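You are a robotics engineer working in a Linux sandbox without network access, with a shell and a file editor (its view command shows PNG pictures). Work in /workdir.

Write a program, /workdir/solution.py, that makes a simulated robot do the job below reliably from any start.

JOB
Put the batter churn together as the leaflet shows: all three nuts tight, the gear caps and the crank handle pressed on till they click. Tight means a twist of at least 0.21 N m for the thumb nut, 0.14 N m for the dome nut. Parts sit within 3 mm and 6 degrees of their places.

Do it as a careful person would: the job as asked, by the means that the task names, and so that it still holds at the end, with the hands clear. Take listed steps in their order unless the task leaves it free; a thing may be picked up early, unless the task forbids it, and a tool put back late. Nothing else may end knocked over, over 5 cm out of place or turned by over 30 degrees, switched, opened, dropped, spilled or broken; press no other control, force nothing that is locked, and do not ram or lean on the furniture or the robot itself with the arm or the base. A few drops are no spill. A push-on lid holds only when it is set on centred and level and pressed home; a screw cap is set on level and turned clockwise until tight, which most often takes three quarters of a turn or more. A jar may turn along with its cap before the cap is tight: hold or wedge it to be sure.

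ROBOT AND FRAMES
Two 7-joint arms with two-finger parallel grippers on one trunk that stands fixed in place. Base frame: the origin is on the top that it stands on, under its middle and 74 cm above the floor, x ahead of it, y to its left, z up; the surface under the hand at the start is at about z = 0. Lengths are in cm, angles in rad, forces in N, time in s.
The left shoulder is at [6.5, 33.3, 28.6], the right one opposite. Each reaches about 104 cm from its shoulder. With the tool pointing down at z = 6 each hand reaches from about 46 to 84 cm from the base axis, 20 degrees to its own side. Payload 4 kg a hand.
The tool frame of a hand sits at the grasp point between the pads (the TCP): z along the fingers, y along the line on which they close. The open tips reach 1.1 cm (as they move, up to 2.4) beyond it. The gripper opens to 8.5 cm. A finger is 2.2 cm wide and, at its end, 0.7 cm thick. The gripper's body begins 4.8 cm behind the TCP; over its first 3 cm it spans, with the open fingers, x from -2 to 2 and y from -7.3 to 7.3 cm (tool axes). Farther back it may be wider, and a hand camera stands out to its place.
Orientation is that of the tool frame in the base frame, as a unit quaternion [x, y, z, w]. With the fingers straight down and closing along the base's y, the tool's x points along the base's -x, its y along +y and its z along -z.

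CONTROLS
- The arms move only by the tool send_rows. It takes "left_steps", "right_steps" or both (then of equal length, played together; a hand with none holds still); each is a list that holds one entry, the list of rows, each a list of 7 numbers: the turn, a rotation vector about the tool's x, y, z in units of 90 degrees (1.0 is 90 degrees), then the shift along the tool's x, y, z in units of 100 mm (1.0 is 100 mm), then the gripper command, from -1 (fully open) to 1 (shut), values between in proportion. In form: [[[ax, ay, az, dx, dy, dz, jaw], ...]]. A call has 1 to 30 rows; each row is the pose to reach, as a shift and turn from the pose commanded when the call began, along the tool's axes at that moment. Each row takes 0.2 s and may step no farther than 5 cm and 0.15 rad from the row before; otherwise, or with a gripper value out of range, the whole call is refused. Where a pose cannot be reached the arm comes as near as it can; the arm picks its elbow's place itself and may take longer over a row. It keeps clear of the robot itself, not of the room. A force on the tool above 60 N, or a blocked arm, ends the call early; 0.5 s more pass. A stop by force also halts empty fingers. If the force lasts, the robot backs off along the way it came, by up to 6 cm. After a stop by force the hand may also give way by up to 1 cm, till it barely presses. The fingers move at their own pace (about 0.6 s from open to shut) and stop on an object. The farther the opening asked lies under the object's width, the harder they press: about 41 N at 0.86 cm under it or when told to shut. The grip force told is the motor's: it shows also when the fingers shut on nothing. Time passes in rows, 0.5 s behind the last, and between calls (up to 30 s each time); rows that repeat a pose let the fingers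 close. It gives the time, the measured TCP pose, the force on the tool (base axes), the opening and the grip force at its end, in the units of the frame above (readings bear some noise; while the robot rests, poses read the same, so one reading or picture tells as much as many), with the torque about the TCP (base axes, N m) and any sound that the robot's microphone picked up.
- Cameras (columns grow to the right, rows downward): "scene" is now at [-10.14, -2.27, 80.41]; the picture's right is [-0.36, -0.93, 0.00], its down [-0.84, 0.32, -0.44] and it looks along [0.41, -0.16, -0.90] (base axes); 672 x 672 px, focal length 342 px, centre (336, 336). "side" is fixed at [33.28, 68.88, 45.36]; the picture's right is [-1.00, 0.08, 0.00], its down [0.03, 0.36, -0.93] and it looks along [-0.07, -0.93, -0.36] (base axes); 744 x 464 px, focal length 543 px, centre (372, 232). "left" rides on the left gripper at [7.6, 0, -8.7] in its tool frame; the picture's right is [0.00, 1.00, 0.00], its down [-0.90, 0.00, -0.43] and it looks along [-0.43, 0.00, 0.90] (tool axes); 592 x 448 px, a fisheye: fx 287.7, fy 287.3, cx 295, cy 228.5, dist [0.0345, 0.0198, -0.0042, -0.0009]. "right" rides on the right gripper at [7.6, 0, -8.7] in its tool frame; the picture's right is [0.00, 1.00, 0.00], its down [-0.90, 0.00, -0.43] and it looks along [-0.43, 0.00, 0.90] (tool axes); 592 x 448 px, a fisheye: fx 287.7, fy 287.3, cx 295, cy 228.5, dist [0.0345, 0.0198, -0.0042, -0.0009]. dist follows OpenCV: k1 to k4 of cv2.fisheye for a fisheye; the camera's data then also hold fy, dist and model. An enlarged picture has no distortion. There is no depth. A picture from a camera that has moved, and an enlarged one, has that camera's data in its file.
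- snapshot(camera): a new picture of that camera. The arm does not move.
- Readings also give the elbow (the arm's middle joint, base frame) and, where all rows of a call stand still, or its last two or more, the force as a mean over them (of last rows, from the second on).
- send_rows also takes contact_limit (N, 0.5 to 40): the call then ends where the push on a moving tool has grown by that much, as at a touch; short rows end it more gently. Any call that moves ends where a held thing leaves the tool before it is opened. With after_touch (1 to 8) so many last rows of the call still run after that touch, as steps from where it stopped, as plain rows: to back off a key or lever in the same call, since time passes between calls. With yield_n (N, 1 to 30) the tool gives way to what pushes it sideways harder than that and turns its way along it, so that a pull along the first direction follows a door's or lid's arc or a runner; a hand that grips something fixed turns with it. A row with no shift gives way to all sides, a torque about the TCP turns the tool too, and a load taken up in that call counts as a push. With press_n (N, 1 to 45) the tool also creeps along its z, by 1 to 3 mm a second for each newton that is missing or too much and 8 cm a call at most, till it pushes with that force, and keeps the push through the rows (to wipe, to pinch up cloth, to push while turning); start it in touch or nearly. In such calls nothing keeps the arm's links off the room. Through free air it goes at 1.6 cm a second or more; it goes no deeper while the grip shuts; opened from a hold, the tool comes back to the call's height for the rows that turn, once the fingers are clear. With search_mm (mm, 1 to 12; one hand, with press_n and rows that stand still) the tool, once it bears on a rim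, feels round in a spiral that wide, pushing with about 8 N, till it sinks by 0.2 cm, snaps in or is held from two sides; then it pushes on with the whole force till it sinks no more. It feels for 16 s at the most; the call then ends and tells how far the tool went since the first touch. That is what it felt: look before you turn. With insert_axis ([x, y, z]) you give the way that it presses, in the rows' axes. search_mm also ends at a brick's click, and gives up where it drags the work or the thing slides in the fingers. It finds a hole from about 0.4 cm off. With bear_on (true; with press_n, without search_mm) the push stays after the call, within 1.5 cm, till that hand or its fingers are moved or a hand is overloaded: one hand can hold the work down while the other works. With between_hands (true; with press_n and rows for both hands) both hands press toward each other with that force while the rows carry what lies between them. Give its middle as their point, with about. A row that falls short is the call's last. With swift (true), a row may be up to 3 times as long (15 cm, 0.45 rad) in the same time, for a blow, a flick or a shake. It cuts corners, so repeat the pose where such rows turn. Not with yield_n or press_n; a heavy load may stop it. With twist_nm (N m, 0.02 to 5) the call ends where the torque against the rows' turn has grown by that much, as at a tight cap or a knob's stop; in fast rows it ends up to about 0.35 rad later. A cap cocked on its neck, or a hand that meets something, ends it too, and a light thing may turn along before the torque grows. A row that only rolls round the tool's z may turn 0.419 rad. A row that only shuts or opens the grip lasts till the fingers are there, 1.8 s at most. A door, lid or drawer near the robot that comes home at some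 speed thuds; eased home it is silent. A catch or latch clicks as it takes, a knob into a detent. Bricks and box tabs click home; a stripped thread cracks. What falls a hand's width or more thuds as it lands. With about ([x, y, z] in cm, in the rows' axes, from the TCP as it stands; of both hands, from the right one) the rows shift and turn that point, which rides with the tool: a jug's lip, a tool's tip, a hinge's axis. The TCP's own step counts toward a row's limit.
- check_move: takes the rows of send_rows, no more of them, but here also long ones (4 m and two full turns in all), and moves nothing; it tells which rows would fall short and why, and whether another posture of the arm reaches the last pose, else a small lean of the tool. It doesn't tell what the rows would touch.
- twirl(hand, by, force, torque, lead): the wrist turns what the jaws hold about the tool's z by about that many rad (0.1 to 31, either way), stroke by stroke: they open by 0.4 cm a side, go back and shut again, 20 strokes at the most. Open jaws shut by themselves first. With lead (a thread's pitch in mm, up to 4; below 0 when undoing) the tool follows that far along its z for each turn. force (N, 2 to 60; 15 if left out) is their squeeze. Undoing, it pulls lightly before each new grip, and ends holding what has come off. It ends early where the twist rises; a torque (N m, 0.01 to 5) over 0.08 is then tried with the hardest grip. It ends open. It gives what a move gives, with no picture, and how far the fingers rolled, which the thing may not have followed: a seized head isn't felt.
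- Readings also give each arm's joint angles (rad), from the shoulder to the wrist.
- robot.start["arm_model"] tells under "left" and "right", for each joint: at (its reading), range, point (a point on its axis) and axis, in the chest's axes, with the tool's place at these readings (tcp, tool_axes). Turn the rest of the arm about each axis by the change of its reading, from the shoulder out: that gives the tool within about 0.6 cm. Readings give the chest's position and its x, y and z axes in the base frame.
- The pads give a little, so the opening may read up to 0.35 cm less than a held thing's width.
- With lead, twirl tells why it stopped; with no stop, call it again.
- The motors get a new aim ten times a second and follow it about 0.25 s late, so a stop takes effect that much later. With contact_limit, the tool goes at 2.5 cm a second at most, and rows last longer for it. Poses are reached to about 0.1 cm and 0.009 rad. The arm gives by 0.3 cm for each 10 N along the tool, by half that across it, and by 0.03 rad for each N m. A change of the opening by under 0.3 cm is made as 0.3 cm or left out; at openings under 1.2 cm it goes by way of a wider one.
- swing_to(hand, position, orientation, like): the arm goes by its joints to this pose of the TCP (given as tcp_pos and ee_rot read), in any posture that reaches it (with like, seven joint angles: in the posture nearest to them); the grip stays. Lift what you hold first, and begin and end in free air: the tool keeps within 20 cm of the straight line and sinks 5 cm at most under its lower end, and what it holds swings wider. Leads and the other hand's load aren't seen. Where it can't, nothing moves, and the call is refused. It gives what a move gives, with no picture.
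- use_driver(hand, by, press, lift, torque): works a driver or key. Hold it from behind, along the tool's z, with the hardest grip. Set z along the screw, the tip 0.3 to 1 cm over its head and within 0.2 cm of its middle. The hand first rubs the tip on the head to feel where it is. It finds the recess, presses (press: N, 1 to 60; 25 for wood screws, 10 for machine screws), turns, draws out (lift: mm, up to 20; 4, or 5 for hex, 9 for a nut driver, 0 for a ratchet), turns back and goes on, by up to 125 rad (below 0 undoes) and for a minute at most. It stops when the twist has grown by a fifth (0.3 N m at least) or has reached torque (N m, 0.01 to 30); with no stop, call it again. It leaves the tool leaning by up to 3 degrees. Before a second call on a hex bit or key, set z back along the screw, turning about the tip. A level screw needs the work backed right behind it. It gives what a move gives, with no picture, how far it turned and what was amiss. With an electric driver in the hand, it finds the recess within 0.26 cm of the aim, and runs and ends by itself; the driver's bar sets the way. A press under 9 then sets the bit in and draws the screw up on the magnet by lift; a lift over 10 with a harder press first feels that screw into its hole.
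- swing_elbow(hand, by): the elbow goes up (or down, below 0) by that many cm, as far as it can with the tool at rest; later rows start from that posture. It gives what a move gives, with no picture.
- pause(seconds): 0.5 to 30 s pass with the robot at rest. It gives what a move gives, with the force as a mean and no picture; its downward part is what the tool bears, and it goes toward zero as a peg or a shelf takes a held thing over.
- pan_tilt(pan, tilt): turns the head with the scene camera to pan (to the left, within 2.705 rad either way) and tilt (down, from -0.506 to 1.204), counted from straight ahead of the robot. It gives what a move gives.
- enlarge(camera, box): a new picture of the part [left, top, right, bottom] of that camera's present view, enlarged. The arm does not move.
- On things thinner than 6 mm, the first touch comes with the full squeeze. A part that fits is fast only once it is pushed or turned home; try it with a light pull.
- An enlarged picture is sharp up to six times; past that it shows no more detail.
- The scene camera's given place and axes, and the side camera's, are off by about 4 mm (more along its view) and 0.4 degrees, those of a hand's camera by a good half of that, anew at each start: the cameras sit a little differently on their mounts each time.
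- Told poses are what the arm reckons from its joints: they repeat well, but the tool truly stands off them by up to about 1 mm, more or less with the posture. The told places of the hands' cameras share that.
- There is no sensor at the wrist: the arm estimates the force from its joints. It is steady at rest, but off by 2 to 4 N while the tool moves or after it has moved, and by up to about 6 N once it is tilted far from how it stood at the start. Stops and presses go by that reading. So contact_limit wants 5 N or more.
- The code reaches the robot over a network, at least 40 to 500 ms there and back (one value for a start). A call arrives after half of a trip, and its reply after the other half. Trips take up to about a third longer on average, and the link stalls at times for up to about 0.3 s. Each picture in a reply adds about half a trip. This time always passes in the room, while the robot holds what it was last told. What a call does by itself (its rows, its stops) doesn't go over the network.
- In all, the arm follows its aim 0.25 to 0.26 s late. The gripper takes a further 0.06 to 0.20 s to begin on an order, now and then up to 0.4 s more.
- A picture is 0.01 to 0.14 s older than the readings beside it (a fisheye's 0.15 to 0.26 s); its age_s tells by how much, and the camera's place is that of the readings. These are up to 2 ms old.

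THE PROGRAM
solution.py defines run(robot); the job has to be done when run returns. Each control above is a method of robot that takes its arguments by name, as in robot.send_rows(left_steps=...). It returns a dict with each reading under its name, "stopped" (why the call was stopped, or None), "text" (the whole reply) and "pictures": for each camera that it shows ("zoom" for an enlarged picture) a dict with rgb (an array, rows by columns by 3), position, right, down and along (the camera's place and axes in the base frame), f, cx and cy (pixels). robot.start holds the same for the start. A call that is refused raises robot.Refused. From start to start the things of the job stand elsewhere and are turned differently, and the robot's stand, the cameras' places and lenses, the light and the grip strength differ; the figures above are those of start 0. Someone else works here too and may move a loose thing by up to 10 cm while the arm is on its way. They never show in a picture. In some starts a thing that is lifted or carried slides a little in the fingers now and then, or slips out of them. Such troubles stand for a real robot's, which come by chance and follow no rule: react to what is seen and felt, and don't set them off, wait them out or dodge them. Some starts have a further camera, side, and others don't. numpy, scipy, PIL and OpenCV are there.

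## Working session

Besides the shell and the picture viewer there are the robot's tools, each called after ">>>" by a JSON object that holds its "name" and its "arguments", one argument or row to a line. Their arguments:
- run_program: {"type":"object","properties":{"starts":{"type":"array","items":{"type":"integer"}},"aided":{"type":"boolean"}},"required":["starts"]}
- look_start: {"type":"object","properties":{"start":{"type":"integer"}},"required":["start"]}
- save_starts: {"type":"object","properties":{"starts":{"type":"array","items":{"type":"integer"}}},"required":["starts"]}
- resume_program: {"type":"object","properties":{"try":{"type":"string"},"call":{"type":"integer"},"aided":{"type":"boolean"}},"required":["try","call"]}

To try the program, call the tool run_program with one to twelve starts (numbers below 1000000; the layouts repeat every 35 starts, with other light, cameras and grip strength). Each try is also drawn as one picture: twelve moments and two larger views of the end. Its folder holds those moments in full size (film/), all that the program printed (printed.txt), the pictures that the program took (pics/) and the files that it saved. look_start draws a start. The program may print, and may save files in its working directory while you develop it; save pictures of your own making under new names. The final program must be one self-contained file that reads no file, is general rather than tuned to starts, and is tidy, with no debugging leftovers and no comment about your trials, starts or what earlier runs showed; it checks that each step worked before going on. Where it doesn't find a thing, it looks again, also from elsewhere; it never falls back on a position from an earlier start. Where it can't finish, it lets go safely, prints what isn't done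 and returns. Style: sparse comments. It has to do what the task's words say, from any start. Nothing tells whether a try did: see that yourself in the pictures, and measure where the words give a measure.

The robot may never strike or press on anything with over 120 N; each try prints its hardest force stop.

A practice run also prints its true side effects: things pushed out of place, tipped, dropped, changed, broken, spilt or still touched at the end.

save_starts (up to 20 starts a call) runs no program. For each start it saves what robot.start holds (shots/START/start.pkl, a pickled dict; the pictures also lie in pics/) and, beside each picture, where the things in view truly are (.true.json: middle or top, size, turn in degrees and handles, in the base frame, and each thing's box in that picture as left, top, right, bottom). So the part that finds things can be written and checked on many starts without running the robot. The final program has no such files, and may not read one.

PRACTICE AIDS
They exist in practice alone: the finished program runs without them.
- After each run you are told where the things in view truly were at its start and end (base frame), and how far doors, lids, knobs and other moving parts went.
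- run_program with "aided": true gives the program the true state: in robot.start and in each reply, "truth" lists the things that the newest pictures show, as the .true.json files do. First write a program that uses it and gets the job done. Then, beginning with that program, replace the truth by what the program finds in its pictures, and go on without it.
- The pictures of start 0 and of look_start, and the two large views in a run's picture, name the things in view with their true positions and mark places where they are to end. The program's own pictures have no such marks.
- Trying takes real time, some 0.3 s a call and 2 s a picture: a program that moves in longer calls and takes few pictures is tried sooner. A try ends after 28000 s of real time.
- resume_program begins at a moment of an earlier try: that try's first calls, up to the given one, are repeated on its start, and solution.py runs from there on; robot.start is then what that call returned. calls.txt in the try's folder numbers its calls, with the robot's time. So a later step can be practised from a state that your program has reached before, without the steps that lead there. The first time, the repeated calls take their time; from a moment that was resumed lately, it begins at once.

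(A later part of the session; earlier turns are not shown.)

View /workdir/runs/038_start213/film.png

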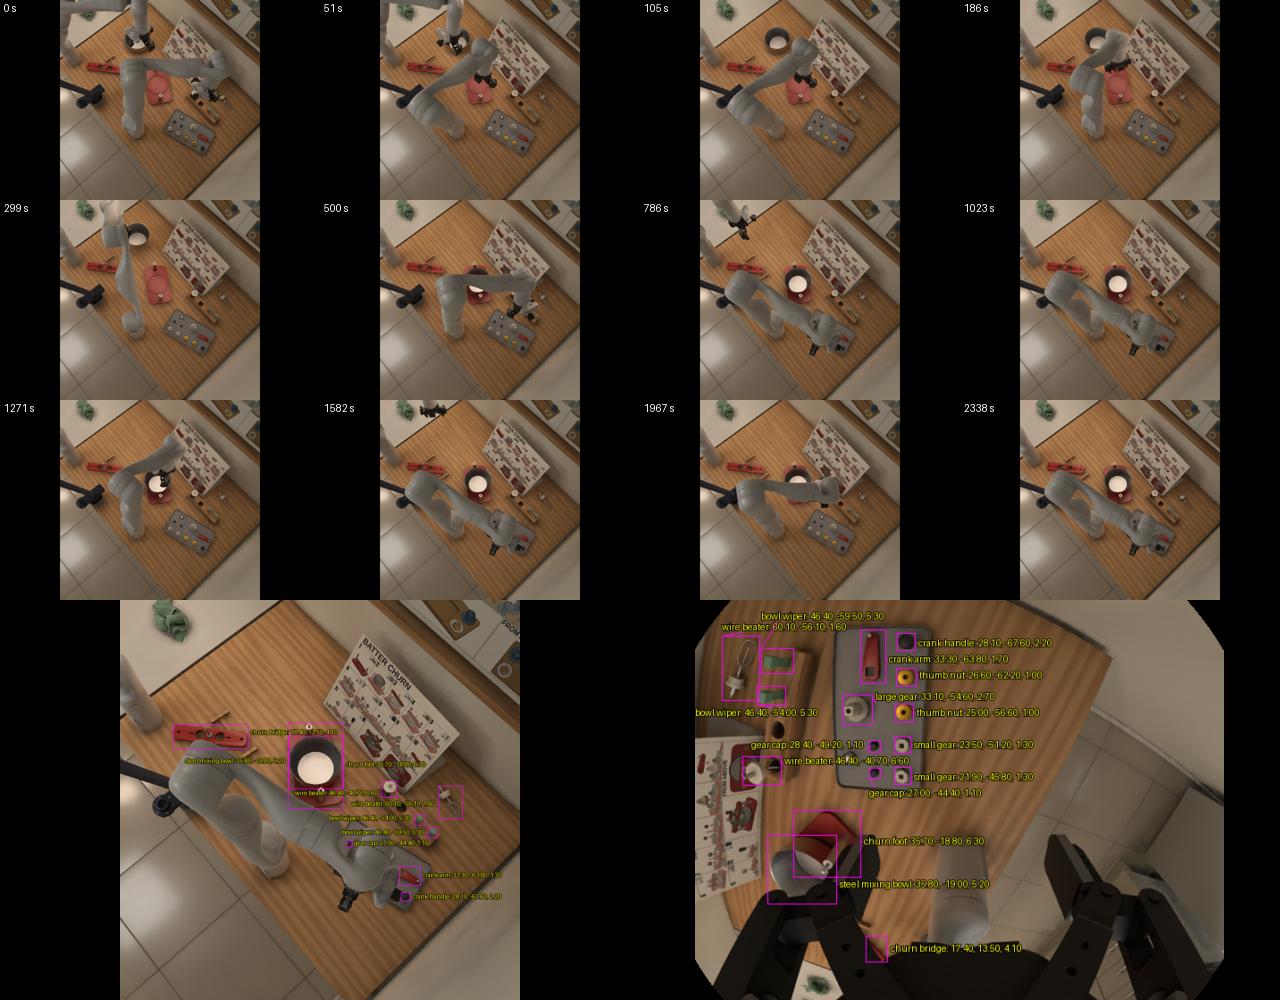

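```bash
cd /workdir; grep -H "not where" runs/037_*/printed.txt; sed -n 60,130p runs/038_start213/calls.txt | cut -c1-60 | paste - - - ; ls runs/038_start213/pics | wc -l; ls runs/038_start213; cat src/g_robot.py | sed -n 1,124p
```

```text
runs/037_start198/printed.txt:Setting right: the bridge is not where it was.
runs/037_start202/printed.txt:Setting right: the small gear is not where it was.
runs/037_start202/printed.txt:Setting right: the crank arm is not where it was.
runs/037_start206/printed.txt:Setting right: the thumb nut is not where it was.
runs/037_start209/printed.txt:Setting right: the thumb nut is not where it was.
runs/037_start210/printed.txt:Setting right: the crank arm is not where it was.
60 120.9 s swing_to	61 122.3 s pause	62 122.6 s snapshot
63 127.7 s enlarge	64 129.6 s enlarge	65 131.6 s enlarge
66 133.3 s enlarge	67 135.1 s enlarge	68 136.9 s enlarge
69 138.7 s enlarge	70 140.3 s enlarge	71 154.3 s swing_to
72 155.6 s pause	73 155.9 s snapshot	74 161.8 s enlarge
75 162.5 s enlarge	76 164.2 s enlarge	77 169.2 s swing_to
78 170.6 s pause	79 171.0 s snapshot	80 171.6 s enlarge
81 172.1 s enlarge	82 177.7 s swing_to	83 179.1 s pause
84 179.4 s snapshot	85 180.0 s enlarge	86 180.6 s enlarge
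87 186.4 s swing_to	88 187.7 s pause	89 188.0 s snapshot
90 188.7 s enlarge	91 189.2 s enlarge	92 194.8 s swing_to
93 196.2 s pause	94 196.5 s snapshot	95 197.1 s enlarge
96 197.6 s enlarge	97 201.4 s swing_to	98 202.7 s pause
99 203.1 s snapshot	100 203.7 s enlarge	101 204.2 s enlarge
102 208.4 s swing_to	103 212.3 s swing_to	104 215.2 s swing_to
105 218.2 s swing_to	106 222.4 s swing_to	107 223.7 s pause
108 224.1 s snapshot	109 224.7 s enlarge	110 225.2 s enlarge
111 230.8 s swing_to	112 232.1 s pause	113 232.4 s snapshot
114 233.0 s enlarge	115 233.5 s enlarge	116 239.2 s swing_to
117 240.6 s pause	118 241.0 s snapshot	119 241.6 s enlarge
120 242.2 s enlarge	121 247.8 s swing_to	122 249.1 s pause
123 249.4 s snapshot	124 250.0 s enlarge	125 250.6 s enlarge
126 253.4 s swing_to	127 254.7 s pause	128 255.1 s snapshot
129 255.8 s enlarge	130 259.2 s swing_to	
390
calls.txt
film
film.png
pics
printed.txt
solution.py


# ---------------------------------------------------------------- getting about and looking round

TABLE = np.array(list(itertools.product(np.arange(6.0, 72, 4), np.arange(-86, 88, 4), [0])))


class Worker:
    def __init__(self, robot):
        self.robot, readings = robot, dict(robot.start)
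        self.left, self.right = self.hands = [Hand(robot, side, readings) for side in ("left", "right")]
        self.left.other, self.right.other = self.right, self.left
        self.scene = Scene()
        self.failures, self.knocks, self.dice = 0, 0, np.random.default_rng(0)

    def chance(self):
        """A random cost, so that a step that has failed is next tried in another way."""
        return 0.4 * min(self.failures, 3) * self.dice.random()

    def travel(self, hand, target):
        goal = hand.linkage.solve(target)
        if goal is None:
            raise Trouble("a pose is out of reach")
        for stop in Space(self.scene, hand).route(hand.joints, goal, hand.opening, hand.load_points, self.dice):
            start, done = hand.joints, 0.0
            stride = 1 / (int(abs(stop - start)[:6].max() / 1.1) + 1)
            while done < 0.999:
                joints = start + (stop - start) * (done + stride)
                if hand.swing(target if stop is goal and done + stride > 0.999 else hand.linkage.forward(joints)[0], joints):
                    done += stride
                elif stride < 0.05:
                    raise Trouble("the arm finds no way")
                else:
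                    stride /= 2

    def parking(self, hand):
        """The pose, as far out as the wall lets it, in which an arm waits."""
        outward = 1 if hand is self.left else -1
        space = Space(self.scene, hand)
        for angle in np.arange(1.2, -0.4, -0.15) * outward:
            pose = upright(hand.linkage.shoulder * (1, 1, 0) + 25 * heading(angle) + 35 * UP, angle) @ DOWN
            corners = apply(pose, [(x, y, -8) for x in (-6, 10) for y in (-7.3, 7.3)])
            if space.to_room(corners).min() > 3:
                break
        return pose

    def space_alone(self, hand, without=()):
        """What an arm has to keep clear of once the other is parked."""
        return Space(self.scene, hand, without, hand.other.linkage.solve(self.parking(hand.other)))

    def park(self, hand):
        pose = self.parking(hand)
        if np.linalg.norm(hand.pose[:3, 3] - pose[:3, 3]) > 2:
            self.travel(hand, pose)

    def draw_back(self):
        """Brings the right elbow away from the wall and both hands out from under the shelf, without rising."""
        if self.right.read("elbow")[1] < self.right.linkage.shoulder[1] - 2:
            self.right.call("swing_elbow", hand="right", by=15)
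        for hand in self.hands:
            if hand.pose[0, 3] > 33:
                hand.move(shift(32 - hand.pose[0, 3]) @ hand.pose)

    def vantages(self):
        """Poses over the table, and how clearly each of its spots shows from there."""
        fingers, eye = finger_shape(8.5), MOUNT[:3, 3]
        for hand, radius, angle, roll, z in itertools.product(self.hands, (28, 35, 43), np.arange(-1.8, 1.9, 0.3),
                                                              (0, 1.2, -1.2, 2.3, -2.3), (34, 28)):
            base = hand.linkage.shoulder * (1, 1, 0)
            pose = upright(base + radius * heading(angle) + z * UP, angle + roll) @ DOWN @ turn(Y, 0.2)
            if hand.linkage.solve(pose) is not None:
                local = apply(inverse(pose), TABLE)
                seen = hand.lens.shows(local, 25) & ~fingers.hides(local, eye, -0.3)
                yield hand, pose, seen * ramp(np.linalg.norm(local - eye, axis=1), 80, 38)

    def lookouts(self, place=None):
        """Poses that each show the most of what has been seen least, above all round a place or else the tray."""
        options, seen = list(self.vantages()), np.zeros(len(TABLE))
        for _ in range(9):
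            tray, worth = self.scene.one(TRAY), self.scene.on_table(TABLE) * 0.3 ** seen
            if place is not None or tray:
                distance = np.linalg.norm((TABLE - (tray.middle if place is None else place))[:, :2], axis=1)
                worth *= 1 + (8 if place is None else 40) * np.exp(-0.5 * (distance / 11) ** 2)
            options.sort(key=lambda option: -worth @ option[2] / (150 + apart(option[0].pose[:3, 3], option[1][:3, 3])))
            spaces = {hand: self.space_alone(hand) for hand in self.hands}
            roomy = (option for option in options if spaces[option[0]].reach(option[1], 8.5)[1] > 1.5)
            hand, pose, clarity = next(roomy, [None] * 3)
            if not hand:
                return
            self.park(hand.other)
            self.travel(hand, pose)
            if hand.opening < 8 and not hand.load:
                hand.open(8.5)
            yield hand
            seen += clarity
            options = [option for option in options if apart(apply(option[1], MOUNT[:3, 3]), apply(pose, MOUNT[:3, 3])) > 8]

    def explore(self, kind, place=None):
        """Looks over the table from one place after another till all things are known, or at least one of this kind."""
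        views, scene = [], self.scene
        if kind.falls:
            scene.upset.add(kind)
        for hand in self.lookouts(place):
            views.append(hand.glance())
            chart = Map(views[-1])
            scene.find_large(chart, views)
            if scene.one(TRAY):
                scene.find_small(chart, hand)
            lacking = [other for other in (*LARGE, *SMALL, LEAFLET) if scene.lacks(other, Scene.SURE if len(views) < 4 else 0.3)]
            dbg('vantage', len(views), hand.side, hand.pose[:3, 3], 'lacking', [k.name for k in lacking])
            if scene.right_wall and not lacking and len(views) > (kind in LARGE):
                break
        if _seen: report(scene, [u for v in _seen.values() for u in v], kind)
        if not scene.loose(kind):
            raise Trouble(f"no {kind.name} is to be seen")

    def search(self, lost, around=14):
        """Finds a lost thing anew, and the loose things round it."""
        self.scene.things = [thing for thing in self.scene.things if thing is not lost]
        for thing in self.scene.things:
            if not thing.fitted and thing.kind is not LEAFLET and apart(thing.middle, lost.middle) < around + thing.kind.radius:
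                thing.score = 0.0
        self.explore(lost.kind, lost.middle)
```

```bash
cd /workdir; sed -n 1,330p src/e_world.py
```

```text
# ---------------------------------------------------------------- things

FLAT = (0.5, 0.5, 0.1, 0.004, 0.004, 0.2)
LOOSE = (0.5, 0.5, 0.5, 0.2, 0.2, 0.2)
UPRIGHT_LEANS = (0, 0.15, 0.3, 0.45, 0.6, -0.2, -0.4)
STEEP_LEANS = (0.75, 0.9, 1.1, 1.5, -0.6, -0.8, -1.1, -1.5)
LOW_LEANS = (0, 0.35, -0.35, 0.6, -0.6, 0.8, -0.8, 0.95)

Grasp = collections.namedtuple("Grasp", "pose width")


def pinch(width, lowest, lean=0.0):
    """The tool's pose on an upright part, closing along y, with the pads ending at a height."""
    side = 1 if lean >= 0 else -1
    corner = shift(-side * (1.1 - 1.15 * abs(lean)), 0, lowest) @ DOWN @ turn(Y, lean)
    return corner @ shift(side * 1.1, 0, -tip_reach(width))


def turns(count, period=2 * PI):
    return [turn(UP, k * period / count) for k in range(count)]


def rolls(axis, *angles):
    return [turn(axis, angle) for angle in angles]


class Kind:
    """What a thing looks like and how it is held.

    patch: its colour, the middle of that colour and the patch's half sizes. folds: its symmetry about z, 0 if round.
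    spots: (x, y, z, radius) of what is worth a close look. hold: the width between the pads and their lowest z.
    rests: how it is found. falls: how else it may lie, and drum how it looks then. lays: how it may be set down.
    waists: (x, z, width, closing axis) of where it can be gripped lying down.
    """

    def __init__(self, name, shape, patch, folds=0, count=1, spots=None, hold=None, leans=UPRIGHT_LEANS,
                 sides=(np.eye(4),), twins=(), rests=(np.eye(4),), outline=None, spread=FLAT, keyed=True,
                 falls=(), drum=None, lays=(np.eye(4),), waists=()):
        self.name, self.shape, self.folds, self.count, self.twins = name, shape, folds, count, twins
        self.colour, self.mark, self.size = patch[0], np.array(patch[1], float), patch[2:]
        self.rests, self.outline, self.spread, self.drum = rests, outline or shape, spread, drum
        self.falls, self.lays, self.waists = [self.grounded(fall) for fall in falls], lays, waists
        low, high = shape.cloud.min(0), shape.cloud.max(0)
        self.top, self.middle = high[2], (low + high) / 2
        self.radius = np.linalg.norm(shape.cloud - self.middle, axis=1).max()
        self.spots = np.array(spots or [(*self.middle, self.radius + 0.8)], float)
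        self.hold, self.sides = hold, sides
        if hold:
            self.usual, self.steep = self.grasps(leans), self.grasps(STEEP_LEANS)
        self.keys = folds if keyed else 0
        self.symmetries = turns(self.keys or 24)

    def grounded(self, pose):
        return shift(z=-apply(pose, self.shape.cloud)[:, 2].min()) @ pose

    def model(self, pose):
        return self.drum if self.drum and tilt_of(pose) > 0.8 else self.shape

    def levelled(self, pose):
        """The pose with a round part spun so that its y lies level."""
        return pose if self.keys or abs(pose[2, 2]) > 0.95 else along(pose[:3, 3], pose[:3, 2], UP)

    def grasps(self, leans):
        return [Grasp(side @ pinch(*self.hold, lean), self.hold[0]) for lean in leans for side in self.sides]

    def low_grasps(self, pose):
        """Grasps on the thing lying down, as deep as what it lies on allows."""
        pose, grasps = self.levelled(pose), []
        floor = apply(pose, self.shape.cloud)[:, 2].min()
        for x, z, width, axis in self.waists if tilt_of(pose) > 0.3 else ():
            point = apply(pose, (x, 0, z))
            across = np.cross(UP, pose[:3, 2]) + 0.05 * pose[:3, 1] if axis is None else pose[:3, :3] @ axis
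            for way, lean in itertools.product(turns(2), LOW_LEANS if abs(across[2]) < 0.3 else ()):
                tool = upright((*point[:2], 0), np.arctan2(-across[0], across[1])) @ way
                grasps.append(Grasp(inverse(pose) @ tool @ pinch(width, max(floor + 0.17, point[2] - 0.9), lean), width))
        return [grasp for grasp in grasps if self.width_in(grasp) < grasp.width + 0.4]

    def width_in(self, grasp):
        """How wide the thing is where the fingers of a grasp would shut on it."""
        x, y, z = apply(inverse(grasp.pose), self.shape.cloud).T
        return 2 * abs(y[(abs(x) < 1.15) & (abs(z - tip_reach(grasp.width) + 1.9) < 1.9)]).max(initial=0)


def tipped(tilt, height):
    return shift(z=height) @ turn(Y, tilt)


ANY_TILT = rolls(Y, 0.5, 1.05, PI / 2, 2.1, 2.6, PI)
FOOT = Kind("foot", foot_shape(), ("red", (0, 0, 1.2), 13, 7.5), 2, spots=[(x, 0, 11.3, 2.2) for x in (POST_X, -POST_X)])
TRAY = Kind("tray", tray_shape(), ("grey", (0, 0, 0.4), 14.5, 8.3), 2)
RACK = Kind("rack", rack_shape(), ("wood", (0, 0, 4), 12, 2.7), 1)
LEAFLET = Kind("leaflet", leaflet_shape(), ("grey", (0, 0, 0), 15, 21), 1, outline=leaflet_shape(with_front=False))
BOWL = Kind("bowl", bowl_shape(), ("grey", (0, 0, 5), 8, 7.9), hold=(0.3, 4.4), falls=rolls(Y, 0.15, 0.35),
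            sides=[shift(0, 7.82, 6.3) @ turn(X, -0.12) @ shift(z=-6.3)])
BRIDGE = Kind("bridge", bridge_shape(), ("red", (0, 0, 0), 12.5, 2.7), 2, hold=(0.8, 1.1), sides=turns(12, PI),
              spots=[(9.2, 0, 0, 4.2), (-9.2, 0, 0, 4.2), (0, 0, 2.5, 5.5)], spread=LOOSE,
              rests=[shift(z=z) @ turn(X, roll) for z, roll in ((1.2, 0), (3, 0), (3, 0.3), (3, -0.3), (3, 0.55), (3, -0.55))],
              falls=rolls(X, 1.5, -1.5, 2.04, -2.04) + rolls(Y, 0.25, -0.25, 2.68, -2.68),
              lays=rolls(X, 0, 0.5, 0.9) + rolls(Y, 0.6), waists=[(0, 3.3, 0.8, None), (0, -0.6, 5.4, Y)])
THUMB_NUT = Kind("thumb nut", thumb_nut_shape(), ("brass", (0, 0, 0.9), 1.3, 1.3), count=2, hold=(2.76, 0.2),
                 twins=turns(4, PI / 12), falls=ANY_TILT[:3], drum=drum_shape(1.36, 1.2, BRASS), lays=rolls(Y, 0, 0.4),
                 waists=[(0, 0.6, 2.76, None)])
WIPER = Kind("wiper", wiper_shape(), ("green", (0, 0, 1.4), 1.1, 1.1), 2, 2, hold=(1.6, 0.4),
             rests=[shift(z=RACKED_WIPER_Z)], outline=wiper_shape().above(-3.4), drum=wiper_shape(),
             spread=(0.5, 0.5, 0.2, 0.03, 0.03, 0.2), falls=rolls(X, 1.2, 1.48, 1.8) + rolls(Y, 1.54),
             lays=[turn(X, 1.48) @ roll for roll in rolls(UP, 0, 0.6, -0.6)],
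             waists=[(0, 1.75, 1.78, X), (0, 1.75, 1.6, Y), (0, -2.3, 1.4, X), (0, -2.3, 0.38, Y)])
BEATER = Kind("beater", beater_shape() + peg_shape() + cage_shape(), ("white", (0, 0, -0.1), 1.4, 1.4), 4, 2, hold=(0.7, 1.15),
              leans=(0, -0.25, 0.25, -0.5, -0.65, -0.8, -0.95), twins=turns(9, PI / 2), outline=beater_shape(),
              spread=LOOSE, keyed=False, rests=[tipped(1.52, 1.9), tipped(1.2, 4.4), tipped(0.89, 6.6), tipped(0.1, 9.4)],
              falls=rolls(Y, 1.9), lays=rolls(Y, 1.52, 1.1), waists=[(0, 0.1, 3.8, None), (0, -6.2, 2.7, None)])
SMALL_GEAR = Kind("small gear", small_gear_shape(), ("white", (0, 0, 1.4), 1.2, 1.2), 4, 2, hold=(2.35, 0.3),
                  sides=turns(8, PI / 2), twins=turns(4, PI / 2), falls=ANY_TILT[:3], drum=drum_shape(1.25, 1.8),
                  lays=rolls(Y, 0, 0.35), waists=[(0, 1.0, 2.4, None)])
CAP = Kind("gear cap", cap_shape(), ("black", (0, 0, 0.7), 0.9, 0.9), count=2, hold=(1.6, 0.2), falls=ANY_TILT,
           lays=rolls(Y, 0, 0.35, PI / 2), waists=[(0, 0.55, 1.6, None)])
LARGE_GEAR = Kind("large gear", large_gear_shape(), ("white", (0, 0, 2), 2.1, 2.1), 4, hold=(1.48, 3.5),
                  twins=turns(LARGE_TEETH), falls=rolls(Y, 0.4, PI / 2, 2.0), lays=rolls(Y, 0, 0.5),
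                  drum=drum_shape(2.23, 1.4).cone(1.4, 3.4, 1.25, top=ANY, base=False).slab(ring(0.9, 8), 3.4, 4.5),
                  waists=[(0, 2.7, 2.5, None), (0, 3.2, 2.5, None)])
CRANK = Kind("crank arm", crank_shape(), ("red", (3, 0, 0.8), 3.8, 1.3), 1, hold=(3.0, 0.15), sides=turns(2),
             falls=[turn(Y, 0.11) @ fall for fall in rolls(X, PI / 2, -PI / 2)] + rolls(Y, 0.25, -0.25, 2.96),
             lays=rolls(X, 0, 0.8, -0.8) + rolls(Y, 0.8, -0.8, 1.1, -1.1),
             waists=[(2.5, 0.55, 1.1, UP), (0, 0.55, 3.0, Y), (4, 0.55, 2.35, Y)])
DOME_NUT = Kind("dome nut", dome_nut_shape(), ("white", (0, 0, 1.2), 1.2, 1.2), hold=(2.5, 0.2), falls=ANY_TILT,
                lays=rolls(Y, 0, 0.35, PI / 2), waists=[(0, 0.65, 2.5, None)])
HANDLE = Kind("crank handle", handle_shape(), ("black", (0, 0, 2), 1.3, 1.3), hold=(2.45, 1.2),
              falls=rolls(Y, 1.0, 1.45, 2.0, PI), lays=rolls(Y, 0, 1.45), waists=[(0, 2.5, 2.45, None)])
LARGE = (FOOT, TRAY, BRIDGE, BOWL)
SMALL = (WIPER, CRANK, THUMB_NUT, LARGE_GEAR, SMALL_GEAR, HANDLE, CAP, DOME_NUT, BEATER)
DECKS = {TRAY: TRAY_TOP, FOOT: FOOT_TOP, RACK: 4.0, BRIDGE: 0.0, BOWL: 0.1}


class Thing:
    def __init__(self, kind, pose, score=1.0):
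        self.kind, self.pose, self.score = kind, pose, score
        self.fitted, self.seat = False, None

    @property
    def body(self):
        return self.kind.shape.moved(self.pose)

    @property
    def middle(self):
        return apply(self.pose, self.kind.middle)


class Seat:
    """A part's place on another thing, or on the table.

    entry: how far above that place the part first meets it. spots: where to look, from that place.
    ways: the turns in which it may go there. play: how far above that place it may seem to be and yet be let go.
    sags: how it may settle once it is let go, the usual way first.
    """

    def __init__(self, host, offset, entry=0.0, spots=(), marks=None, ways=(np.eye(4),), play=None, clicks=False,
                 sags=(np.eye(4),)):
        self.host, self.offset, self.entry, self.ways, self.clicks = host, offset, entry, ways, clicks
        self.spots, self.sags, self.part = np.array(spots, float), sags, None
        self.play = play or np.clip(entry / 4, 0.3, 0.7)
        self.marks = marks or host and host.kind.shape.moved(inverse(offset))

    @property
    def pose(self):
        return self.host.pose @ self.offset if self.host else self.offset

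    @property
    def axis(self):
        return self.pose[:3, 2] if self.host else UP

    def holds(self, thing):
        """Whether a thing is in this place, if only half way or askew."""
        return np.linalg.norm(thing.pose[:3, 3] - self.pose[:3, 3]) < 4


def recognise(kind, views, poses, reach, step, cover, spread=None):
    """The best fit of a kind of thing near any of the poses."""
    spread = spread or kind.spread
    if kind.model(poses[0]) is kind.drum:
        return locate(kind.drum, views, poses, lattice(reach, step), step, spread, cover, 4)
    fit = locate(kind.outline, views, poses, lattice(reach, step), step, spread, cover, 3 + len(poses) // 12)
    if kind.twins and fit.score > 0.15:
        twins = scan(kind.shape, views, [fit.pose @ twin for twin in kind.twins], np.zeros((1, 3)), 0.05, cover)
        fit = max((Fit(kind.shape, views, pose, spread, 0.2, cover) for pose in twins), key=lambda fit: fit.score)
    return fit


def headings(kind, pose):
    """The turns about the vertical in which a thing that lies like this looks different."""
    if tilt_of(pose) > 0.05 and pose[2, 2] > -0.999:
        reach = np.linalg.norm(apply(pose, kind.outline.cloud - kind.mark)[:, :2] - pose[:2, 3], axis=1).max()
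        return np.linspace(0, 2 * PI, int(np.clip(8 * reach, 24, 60)), endpoint=False)
    return np.arange(0, 2 * PI / kind.folds, 0.2) if kind.folds else [0.0]


def spun(kind, views, pose, spread, cover):
    """The best fit of a thing that is about in place but may have turned."""
    fit = Fit(kind.shape, views, pose, spread, 0.3, cover)
    if kind.folds and kind in SMALL:
        poses = [fit.pose @ turn(UP, yaw) for yaw in np.arange(-PI / kind.folds, PI / kind.folds, 0.065)]
        fit = max(fit, locate(kind.shape, views, poses, lattice(0.08, 0.04), 0.04, spread, cover, 5), key=lambda fit: fit.score)
    return fit


def unseated(kind, views, seated, cover):
    """The best fit of a part that may stand high or lean in its seat."""
    leans = [turn(heading(k * PI / 4), tilt) for k in range(8) for tilt in (0.06, 0.15, 0.25, 0.38)]
    poses = [raised(seated, z) @ lean for z in np.arange(0, 2.5, 0.4) for lean in [np.eye(4)] + leans]
    return locate(kind.shape, views, poses, lattice(0.6, 0.2), 0.2, LOOSE, cover, 8)


class Scene:
    """Where the things and the walls are. A thing with no score is only thought to be where it last was."""
    SURE, LIKELY = 0.55, 0.4

    def __init__(self):
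        self.things, self.letdowns, self.upset = [], [], set()
        self.clutter, self.snags = MAST.cloud[:1], collections.deque(maxlen=4)
        self.right_wall = None

    def all(self, kind):
        return [thing for thing in self.things if thing.kind is kind]

    def one(self, kind):
        return next(iter(self.all(kind)), None)

    def loose(self, kind):
        return [thing for thing in self.all(kind) if thing.score and not thing.fitted]

    def lacks(self, kind, score=0.0):
        return sum(thing.score > score for thing in self.all(kind)) < kind.count

    @property
    def walls(self):
        """The x of the far wall, against which the leaflet stands, and the y of the right one."""
        leaflet = self.one(LEAFLET)
        return (leaflet.pose[0, 3] + LEAFLET_DEPTH if leaflet else 63.0), self.right_wall or -42.0

    def on_table(self, points):
        far, right = self.walls
        x, y = points[..., 0], points[..., 1]
        return (x > -3) & (x < far + 3) & (y > (self.right_wall or -88) + 0.5) & (y < (right + 119 if self.right_wall else 88))

    def floor(self, point):
        """The height of what lies under a point."""
        heights = [0.0]
        for thing in self.things:
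            if thing.kind in DECKS and tilt_of(thing.pose) < 0.1:
                deck = DECKS[thing.kind] + thing.pose[2, 3] * (thing.fitted or thing.kind is BRIDGE)
                if (abs(apply(inverse(thing.pose), point)[:2]) < thing.kind.size).all() and point[2] > deck - 0.6:
                    heights.append(deck)
        return max(heights)

    def points(self, without):
        clouds = [apply(thing.pose, thing.kind.shape.cloud) for thing in self.things if thing not in without]
        return np.concatenate([MAST.cloud[:1], *self.snags, *clouds])

    def cover(self, without=(), near=None):
        things = [thing for thing in self.things if thing.score and thing not in without]
        if near is not None:
            things = [thing for thing in things if apart(thing.middle, near) < thing.kind.radius + 14]
        cover = Shape()
        cover.solids = [planes for thing in things for planes in thing.body.solids]
        return cover

    def note(self, kind, fit):
        """Takes in a find, unless better ones already account for its place or its kind."""
        score = fit.merit if kind in SMALL + LARGE else fit.score
        found = Thing(kind, fit.pose, score)
        found.score *= 0.8 ** sum(thing.kind is kind and apart(thing.middle, found.middle) < 1 for thing in self.letdowns)
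        near = 2.0 if kind not in (CAP, HANDLE) else 1.4
        rivals = [thing for thing in self.things if not thing.fitted and (thing.kind in SMALL) == (kind in SMALL)
                  and np.linalg.norm(thing.middle - found.middle) < near]
        if len([thing for thing in self.all(kind) if thing not in rivals]) >= kind.count:
            rivals.append(min(self.all(kind), key=lambda thing: (thing.score + thing.fitted, apart(thing.middle, found.middle))))
        if score > self.LIKELY and all(thing.score < found.score and not thing.fitted for thing in rivals):
            self.things = [thing for thing in self.things if thing not in rivals] + [found]
        for leaflet in self.all(LEAFLET):
            pictured = leaflet.body.hides(np.array([thing.middle for thing in self.things]), leaflet.middle + 300 * UP, 0.5)
            self.things = [thing for thing, gone in zip(self.things, pictured) if thing is leaflet or not gone]

    def unexplained(self, chart, bare=(RACK,)):
        """The cells of a map that lie on the table and show no thing known for sure, but for some kinds."""
        points = chart.POINTS[::2, ::2]
        known = self.cover([thing for thing in self.things
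                            if thing.kind in bare or (thing.kind in SMALL and thing.score < self.SURE)])
        free = ~known.hides(points.reshape(-1, 3) * (1, 1, 0.6), chart.view.eye, -0.3).reshape(points.shape[:2])
        free &= self.on_table(points)
        return cv2.resize(free.astype(np.uint8), chart.valid.shape[::-1], interpolation=cv2.INTER_NEAREST) > 0

    def guesses(self, kind, patch, eye, rest):
        """Poses in which a kind of thing would show as this patch."""
        def sighted(z):
            return eye + (patch[:3, 3] - eye) * (z - eye[2]) / (patch[2, 3] - eye[2])

        floors = {self.floor(sighted(z + 0.5)) for z in ((0, 1.2, 4, BRIDGE_TOP) if kind in self.upset else (0,))}
        poses = []
        for floor in floors if kind in SMALL and rest is not WIPER.rests[0] else [0.0]:
            yaws = headings(kind, rest)
            if kind.size[0] > 1.5 * kind.size[1]:
                yaws = [yaw_of(patch) + k * PI + swing for k in range(2 // kind.folds) for swing in (-0.06, 0, 0.06)]
            for yaw in yaws:
                pose = upright((0, 0, floor), yaw) @ rest
                mark = apply(pose, kind.mark)
                poses.append(frame(sighted(mark[2]) - mark) @ pose)
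        return poses

    def doubt(self, kind, pose):
        """How much it tells against a pose that a fallen thing would reach into what it lies on."""
        points = apply(pose, kind.shape.cloud)
        lowest = points[points[:, 2].argmin()]
        return 0.4 * max(0, self.floor(lowest + UP) - lowest[2] - 0.2) * (tilt_of(pose) > 0.8)

    def any_way(self, kind, views, guesses, reach, step, cover):
        """The best fit of a thing as it rests or, if such things have fallen, in whatever way it lies clearly better."""
        resting = [recognise(kind, views, guesses(rest), reach, step, cover) for rest in kind.rests]
        fallen = [recognise(kind, views, guesses(fall), reach, step, cover, LOOSE) for fall in kind.falls if kind in self.upset]
        return max(resting + fallen, key=lambda fit: fit.merit + (0.06 if fit in resting else -self.doubt(kind, fit.pose)))

    def identify(self, kind, patch, eye, views, cover):
        reach, step = (1.0, 0.25) if kind in SMALL else (2.5, 0.5)
        return self.any_way(kind, views, lambda rest: self.guesses(kind, patch, eye, rest), reach, step, cover)

    def refine(self, thing, views, pose, cover):
        """A thing's pose in views from two sides: flat on what it stands on, unless it clearly lies otherwise."""
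        kind, middle = thing.kind, apply(pose, thing.kind.middle)
        fits = [(0.0, Fit(kind.model(pose), views, pose, LOOSE, 0.3, cover))]
        racked = kind is WIPER and abs(pose[2, 3] - RACKED_WIPER_Z) < 0.35
```

```bash
cd /workdir; sed -n 330,420p src/e_world.py; cat k1.py; sed -n 131,175p runs/038_start213/calls.txt | cut -c1-60 | paste - - - -; for s in 211 212 214; do echo $s; tail -64 runs/038_start$s/calls.txt | cut -d' ' -f1,2,4 | paste - - - - - - - -; done; ls runs/038_start213/pics | sed -n 75,125p | paste -s; ls runs/038_start212/pics | tail -32 | paste -s
```

```text
        racked = kind is WIPER and abs(pose[2, 3] - RACKED_WIPER_Z) < 0.35
        if (racked or kind.spread is FLAT) and tilt_of(pose) < 0.3:
            height = RACKED_WIPER_Z if racked else thing.pose[2, 3] if thing.fitted else self.floor(middle)
            prior = upright((*pose[:2, 3], height), yaw_of(pose))
            fits.append((0.08, Fit(kind.shape, views, pose, FLAT, 0.3, cover, prior)))
        if kind in self.upset and kind in SMALL and not thing.fitted:
            def guesses(rest):
                ways = [turn(UP, yaw) @ rest for yaw in headings(kind, rest)]
                return [frame(middle - apply(way, kind.middle)) @ way for way in ways]

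            fits.append((-0.05, self.any_way(kind, views, guesses, 0.4, 0.2, cover)))
        if max(fit.score for _, fit in fits) < self.SURE:
            leans = [pose @ turn(heading(k * PI / 3), 0.15) for k in range(6)]
            fits.append((-0.05, recognise(kind, views, [pose] + leans, 0.6, 0.2, cover, LOOSE)))
        return max(fits, key=lambda fit: fit[0] + fit[1].score - self.doubt(kind, fit[1].pose))[1]

    def find_large(self, chart, views):
        self.right_wall = self.right_wall or chart.right_edge()
        if self.lacks(LEAFLET, self.SURE):
            poses = [upright((x, y, 0), 0.04 * k) for x in (42, 55) for y in range(-40, 41, 10) for k in range(-2, 3)]
            fit = locate(LEAFLET.shape, views, poses, lattice(7, 0.7), 0.7, FLAT, keep=5)
            fit.score = min(fit.score, Fit(LEAFLET.outline, views, fit.pose, (0.1, 0.3, 0.05, 0.002, 0.002, 0.005), 0.5).score)
            dbg('  leaflet', fit.pose[:2, 3], round(fit.score, 2), fit.count)
            if fit.count > 55:
                self.note(LEAFLET, fit)
        for kind in LARGE:
            for thing in self.loose(kind) if len(views) > 1 else ():
                fit = recognise(kind, views, [thing.pose], 0.8, 0.4, self.cover([thing]), LOOSE if kind in self.upset else None)
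                thing.pose, thing.score = fit.pose if fit.score > self.LIKELY else thing.pose, fit.merit
            if self.lacks(kind, self.SURE):
                cover, bare = self.cover(self.all(kind)), (RACK, kind)
                for patch in chart.patches(kind.colour, *kind.size, self.unexplained(chart, bare))[:3]:
                    fit = self.identify(kind, patch, chart.view.eye, views, cover)
                    dbg('  large', kind.name, patch[:2, 3], round(fit.score, 2), fit.count)
                    if fit.count > 45:
                        self.note(kind, fit)
        if self.loose(BRIDGE) and len(self.clutter) == 1:
            around = lattice(16, 2)
            self.clutter = around[np.linalg.norm(around, axis=1) < 16.5] + self.one(BRIDGE).middle * (1, 1, 0)

    def find_rack(self, view):
        """Finds the rack from a wiper that stands in it, and with it the other wiper."""
        poses = [upright(wiper.pose[:3, 3] * (1, 1, 0), yaw_of(wiper.pose) + flip + swing) @ shift(-slot)
                 for wiper in self.loose(WIPER) for flip in (0, PI) for swing in (-0.1, 0, 0.1) for slot in (4.85, 10.35)]
        poses += [rack.pose for rack in self.all(RACK)]
        if poses:
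            self.note(RACK, recognise(RACK, [view], poses, 1.0, 0.5, self.cover(self.all(RACK))))

    def find_small(self, chart, hand):
        view, close_ups = chart.view, []
        chart.tray = (abs(apply(inverse(self.one(TRAY).pose), chart.POINTS)[..., :2]) < np.add(TRAY.size, 0.2)).all(-1)
        for kind in SMALL:
            patches = []
            for bare in ((RACK,), (RACK, FOOT, BRIDGE))[:self.lacks(kind, self.SURE) * (1 + (kind in self.upset))]:
                found = chart.patches(kind.colour, *kind.size, self.unexplained(chart, bare))
                patches += [patch for patch in found if np.linalg.norm(patch[:3, 3] - view.eye) < 68
                            and all(apart(patch[:3, 3], other[:3, 3]) > 0.5 for other in patches)][:kind.count + 7]
            for patch in patches:
                ball = patch[:3, 3] + kind.radius * np.r_[np.eye(3), -np.eye(3)] * (1, 1, 0)
                close_up = next((other for other in close_ups if other.shows(ball).all()), None)
                if close_up is None:
                    close_up = hand.look(patch[:3, 3], kind.radius * (1.5 if kind is WIPER in self.upset else 1) + 3)
                    close_ups.append(close_up)
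                cover = self.cover([thing for thing in self.things if thing.kind in SMALL], patch[:3, 3])
                fit = self.identify(kind, patch, view.eye, [close_up], cover)
                dbg('  small', kind.name, patch[:2, 3], round(fit.score, 2), fit.count, round(tilt_of(fit.pose), 2), round(fit.weakest, 2))
                self.note(kind, fit)
                if not self.lacks(kind, self.SURE):
                    break
            if kind is WIPER and self.lacks(RACK):
                self.find_rack(view)
from lib import *
def P(run,n,opening=8.5):
    f=glob.glob(f'/workdir/runs/{run}/pics/{n:03d}_*.png')[0]; p=json.load(open(f[:-4]+'.json')); p['rgb']=np.array(Image.open(f).convert('RGB'))
    R=np.column_stack([p['right'],p['down'],p['along']]); u,_,vt=np.linalg.svd(R)
    cam=frame(p['position'],u@vt)
    return View(p,cam@inverse(MOUNT),MOUNT,opening)
131 261.8 s swing_to	132 264.2 s swing_to	133 267.1 s swing_to	134 268.7 s send_rows
135 271.7 s swing_to	136 274.7 s swing_to	137 277.6 s swing_to	138 278.9 s pause
139 279.3 s snapshot	140 283.4 s send_rows	141 289.1 s send_rows	142 290.4 s pause
143 290.7 s snapshot	144 292.0 s send_rows	145 294.8 s send_rows	146 296.2 s send_rows
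147 298.9 s send_rows	148 300.2 s pause	149 300.6 s snapshot	150 304.2 s swing_to
151 306.9 s swing_to	152 308.3 s pause	153 308.6 s snapshot	154 309.6 s snapshot
155 310.2 s enlarge	156 310.6 s enlarge	157 314.9 s send_rows	158 318.4 s send_rows
159 319.7 s pause	160 320.1 s enlarge	161 320.6 s enlarge	162 323.7 s send_rows
163 330.6 s swing_to	164 332.2 s send_rows	165 333.7 s pause	166 334.0 s snapshot
167 343.2 s swing_to	168 344.5 s pause	169 344.9 s snapshot	170 355.1 s swing_to
171 356.4 s pause	172 356.8 s snapshot	173 370.5 s swing_to	174 371.8 s pause
175 372.1 s snapshot			
211
748 1913.3 swing_to	749 1914.4 pause	750 1914.5 enlarge	751 1914.9 snapshot	752 1915.2 enlarge	753 1915.9 enlarge	754 1921.0 send_rows	755 1922.2 send_rows
756 1923.2 pause	757 1923.3 enlarge	758 1925.5 send_rows	759 1926.7 send_rows	760 1928.2 send_rows	761 1931.0 send_rows	762 1937.0 send_rows	763 1939.2 send_rows
764 1941.5 send_rows	765 1943.7 send_rows	766 1947.0 swing_to	767 1949.9 swing_to	768 1951.0 send_rows	769 1953.5 swing_to	770 1956.3 swing_to	771 1957.4 pause
772 1957.5 snapshot	773 1957.8 enlarge	774 1961.6 send_rows	775 1964.4 send_rows	776 1965.4 pause	777 1965.5 enlarge	778 1972.1 swing_to	779 1973.2 send_rows
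780 1974.3 pause	781 1974.4 snapshot	782 1976.4 send_rows	783 1978.6 swing_to	784 1979.7 pause	785 1979.7 snapshot	786 1980.0 enlarge	787 1983.8 send_rows
788 1986.5 send_rows	789 1987.6 pause	790 1987.7 enlarge	791 1988.7 send_rows	792 1990.9 send_rows	793 1991.8 send_rows	794 1992.6 send_rows	795 1993.4 send_rows
796 1994.2 send_rows	797 1995.0 send_rows	798 1995.8 send_rows	799 1996.7 send_rows	800 1998.9 send_rows	801 2000.5 send_rows	802 2003.6 swing_to	803 2004.7 pause
804 2004.7 snapshot	805 2005.0 enlarge	806 2008.9 send_rows	807 2011.7 send_rows	808 2012.8 pause	809 2012.9 enlarge	810 2015.8 swing_to	811 2018.1 swing_to
212
710 1787.8 enlarge	711 1789.0 send_rows	712 1791.9 swing_to	713 1794.4 swing_to	714 1797.8 swing_to	715 1799.0 pause	716 1799.0 enlarge	717 1803.6 swing_to
718 1806.4 swing_to	719 1809.2 swing_to	720 1817.2 swing_to	721 1818.4 send_rows	722 1819.4 pause	723 1819.5 snapshot	724 1822.8 enlarge	725 1831.5 swing_to
726 1832.4 send_rows	727 1835.5 swing_to	728 1838.2 swing_to	729 1841.0 swing_to	730 1842.0 pause	731 1842.1 enlarge	732 1845.8 send_rows	733 1848.5 send_rows
734 1849.5 pause	735 1849.6 enlarge	736 1851.3 send_rows	737 1853.4 send_rows	738 1854.9 send_rows	739 1857.3 send_rows	740 1858.3 pause	741 1858.4 enlarge
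742 1862.0 swing_to	743 1863.1 pause	744 1863.2 enlarge	745 1863.5 snapshot	746 1863.7 enlarge	747 1864.5 enlarge	748 1869.1 send_rows	749 1870.2 send_rows
750 1871.3 pause	751 1871.3 enlarge	752 1873.5 send_rows	753 1874.6 send_rows	754 1876.2 send_rows	755 1877.7 send_rows	756 1883.2 send_rows	757 1885.3 send_rows
758 1887.6 send_rows	759 1889.8 send_rows	760 1893.2 swing_to	761 1896.4 swing_to	762 1898.0 send_rows	763 1901.0 swing_to	764 1903.4 swing_to	765 1904.5 pause
766 1904.5 snapshot	767 1904.8 enlarge	768 1908.5 send_rows	769 1911.3 send_rows	770 1912.3 pause	771 1912.4 enlarge	772 1916.0 swing_to	773 1918.2 swing_to
214
799 2052.9 pause	800 2053.0 enlarge	801 2056.5 send_rows	802 2059.2 send_rows	803 2060.3 pause	804 2060.4 enlarge	805 2061.4 send_rows	806 2063.6 send_rows
807 2064.8 send_rows	808 2067.4 send_rows	809 2068.5 pause	810 2068.6 enlarge	811 2074.3 swing_to	812 2076.4 swing_to	813 2079.6 swing_to	814 2080.7 pause
815 2080.8 enlarge	816 2081.2 snapshot	817 2081.5 enlarge	818 2082.3 enlarge	819 2086.9 send_rows	820 2088.1 send_rows	821 2089.2 pause	822 2089.3 enlarge
823 2091.7 send_rows	824 2092.9 send_rows	825 2094.5 send_rows	826 2099.7 send_rows	827 2101.9 send_rows	828 2104.4 send_rows	829 2106.5 send_rows	830 2110.1 swing_to
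831 2112.4 swing_to	832 2114.7 swing_to	833 2116.0 send_rows	834 2118.6 swing_to	835 2121.0 swing_to	836 2122.1 pause	837 2122.2 snapshot	838 2122.5 enlarge
839 2128.9 swing_to	840 2130.8 send_rows	841 2131.9 pause	842 2132.0 snapshot	843 2134.0 send_rows	844 2138.3 swing_to	845 2139.4 pause	846 2139.7 snapshot
847 2140.0 enlarge	848 2145.6 swing_to	849 2146.8 send_rows	850 2147.9 pause	851 2148.0 snapshot	852 2149.9 send_rows	853 2153.1 swing_to	854 2154.2 pause
855 2154.2 snapshot	856 2154.6 enlarge	857 2158.3 send_rows	858 2162.3 send_rows	859 2163.4 pause	860 2163.5 enlarge	861 2166.4 swing_to	862 2168.9 swing_to
064_zoom.json	064_zoom.png	065_zoom.json	065_zoom.png	066_zoom.json	066_zoom.png	068_zoom.json	068_zoom.png	069_zoom.json	069_zoom.png	070_zoom.json	070_zoom.png	071_zoom.json	071_zoom.png	072_zoom.json	072_zoom.png	080_right.json	080_right.png	081_zoom.json	081_zoom.png	083_zoom.json	083_zoom.png	084_zoom.json	084_zoom.png	085_zoom.json	085_zoom.png	086_zoom.json	086_zoom.png	088_zoom.json	088_zoom.png	089_zoom.json	089_zoom.png	090_zoom.json	090_zoom.png	094_right.json	094_right.png	095_zoom.json	095_zoom.png	096_zoom.json	096_zoom.png	098_zoom.json	098_zoom.png	101_right.json	101_right.png	102_zoom.json	102_zoom.png	104_zoom.json	104_zoom.png	107_right.json	107_right.png	108_zoom.json
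756_zoom.json	756_zoom.png	766_zoom.json	766_zoom.png	772_zoom.json	772_zoom.png	779_right.json	779_right.png	780_zoom.json	780_zoom.png	787_zoom.json	787_zoom.png	791_zoom.json	791_zoom.png	797_zoom.json	797_zoom.png	800_zoom.json	800_zoom.png	801_left.json	801_left.png	802_zoom.json	802_zoom.png	803_zoom.json	803_zoom.png	807_zoom.json	807_zoom.png	823_right.json	823_right.png	824_zoom.json	824_zoom.png	828_zoom.json	828_zoom.png
```

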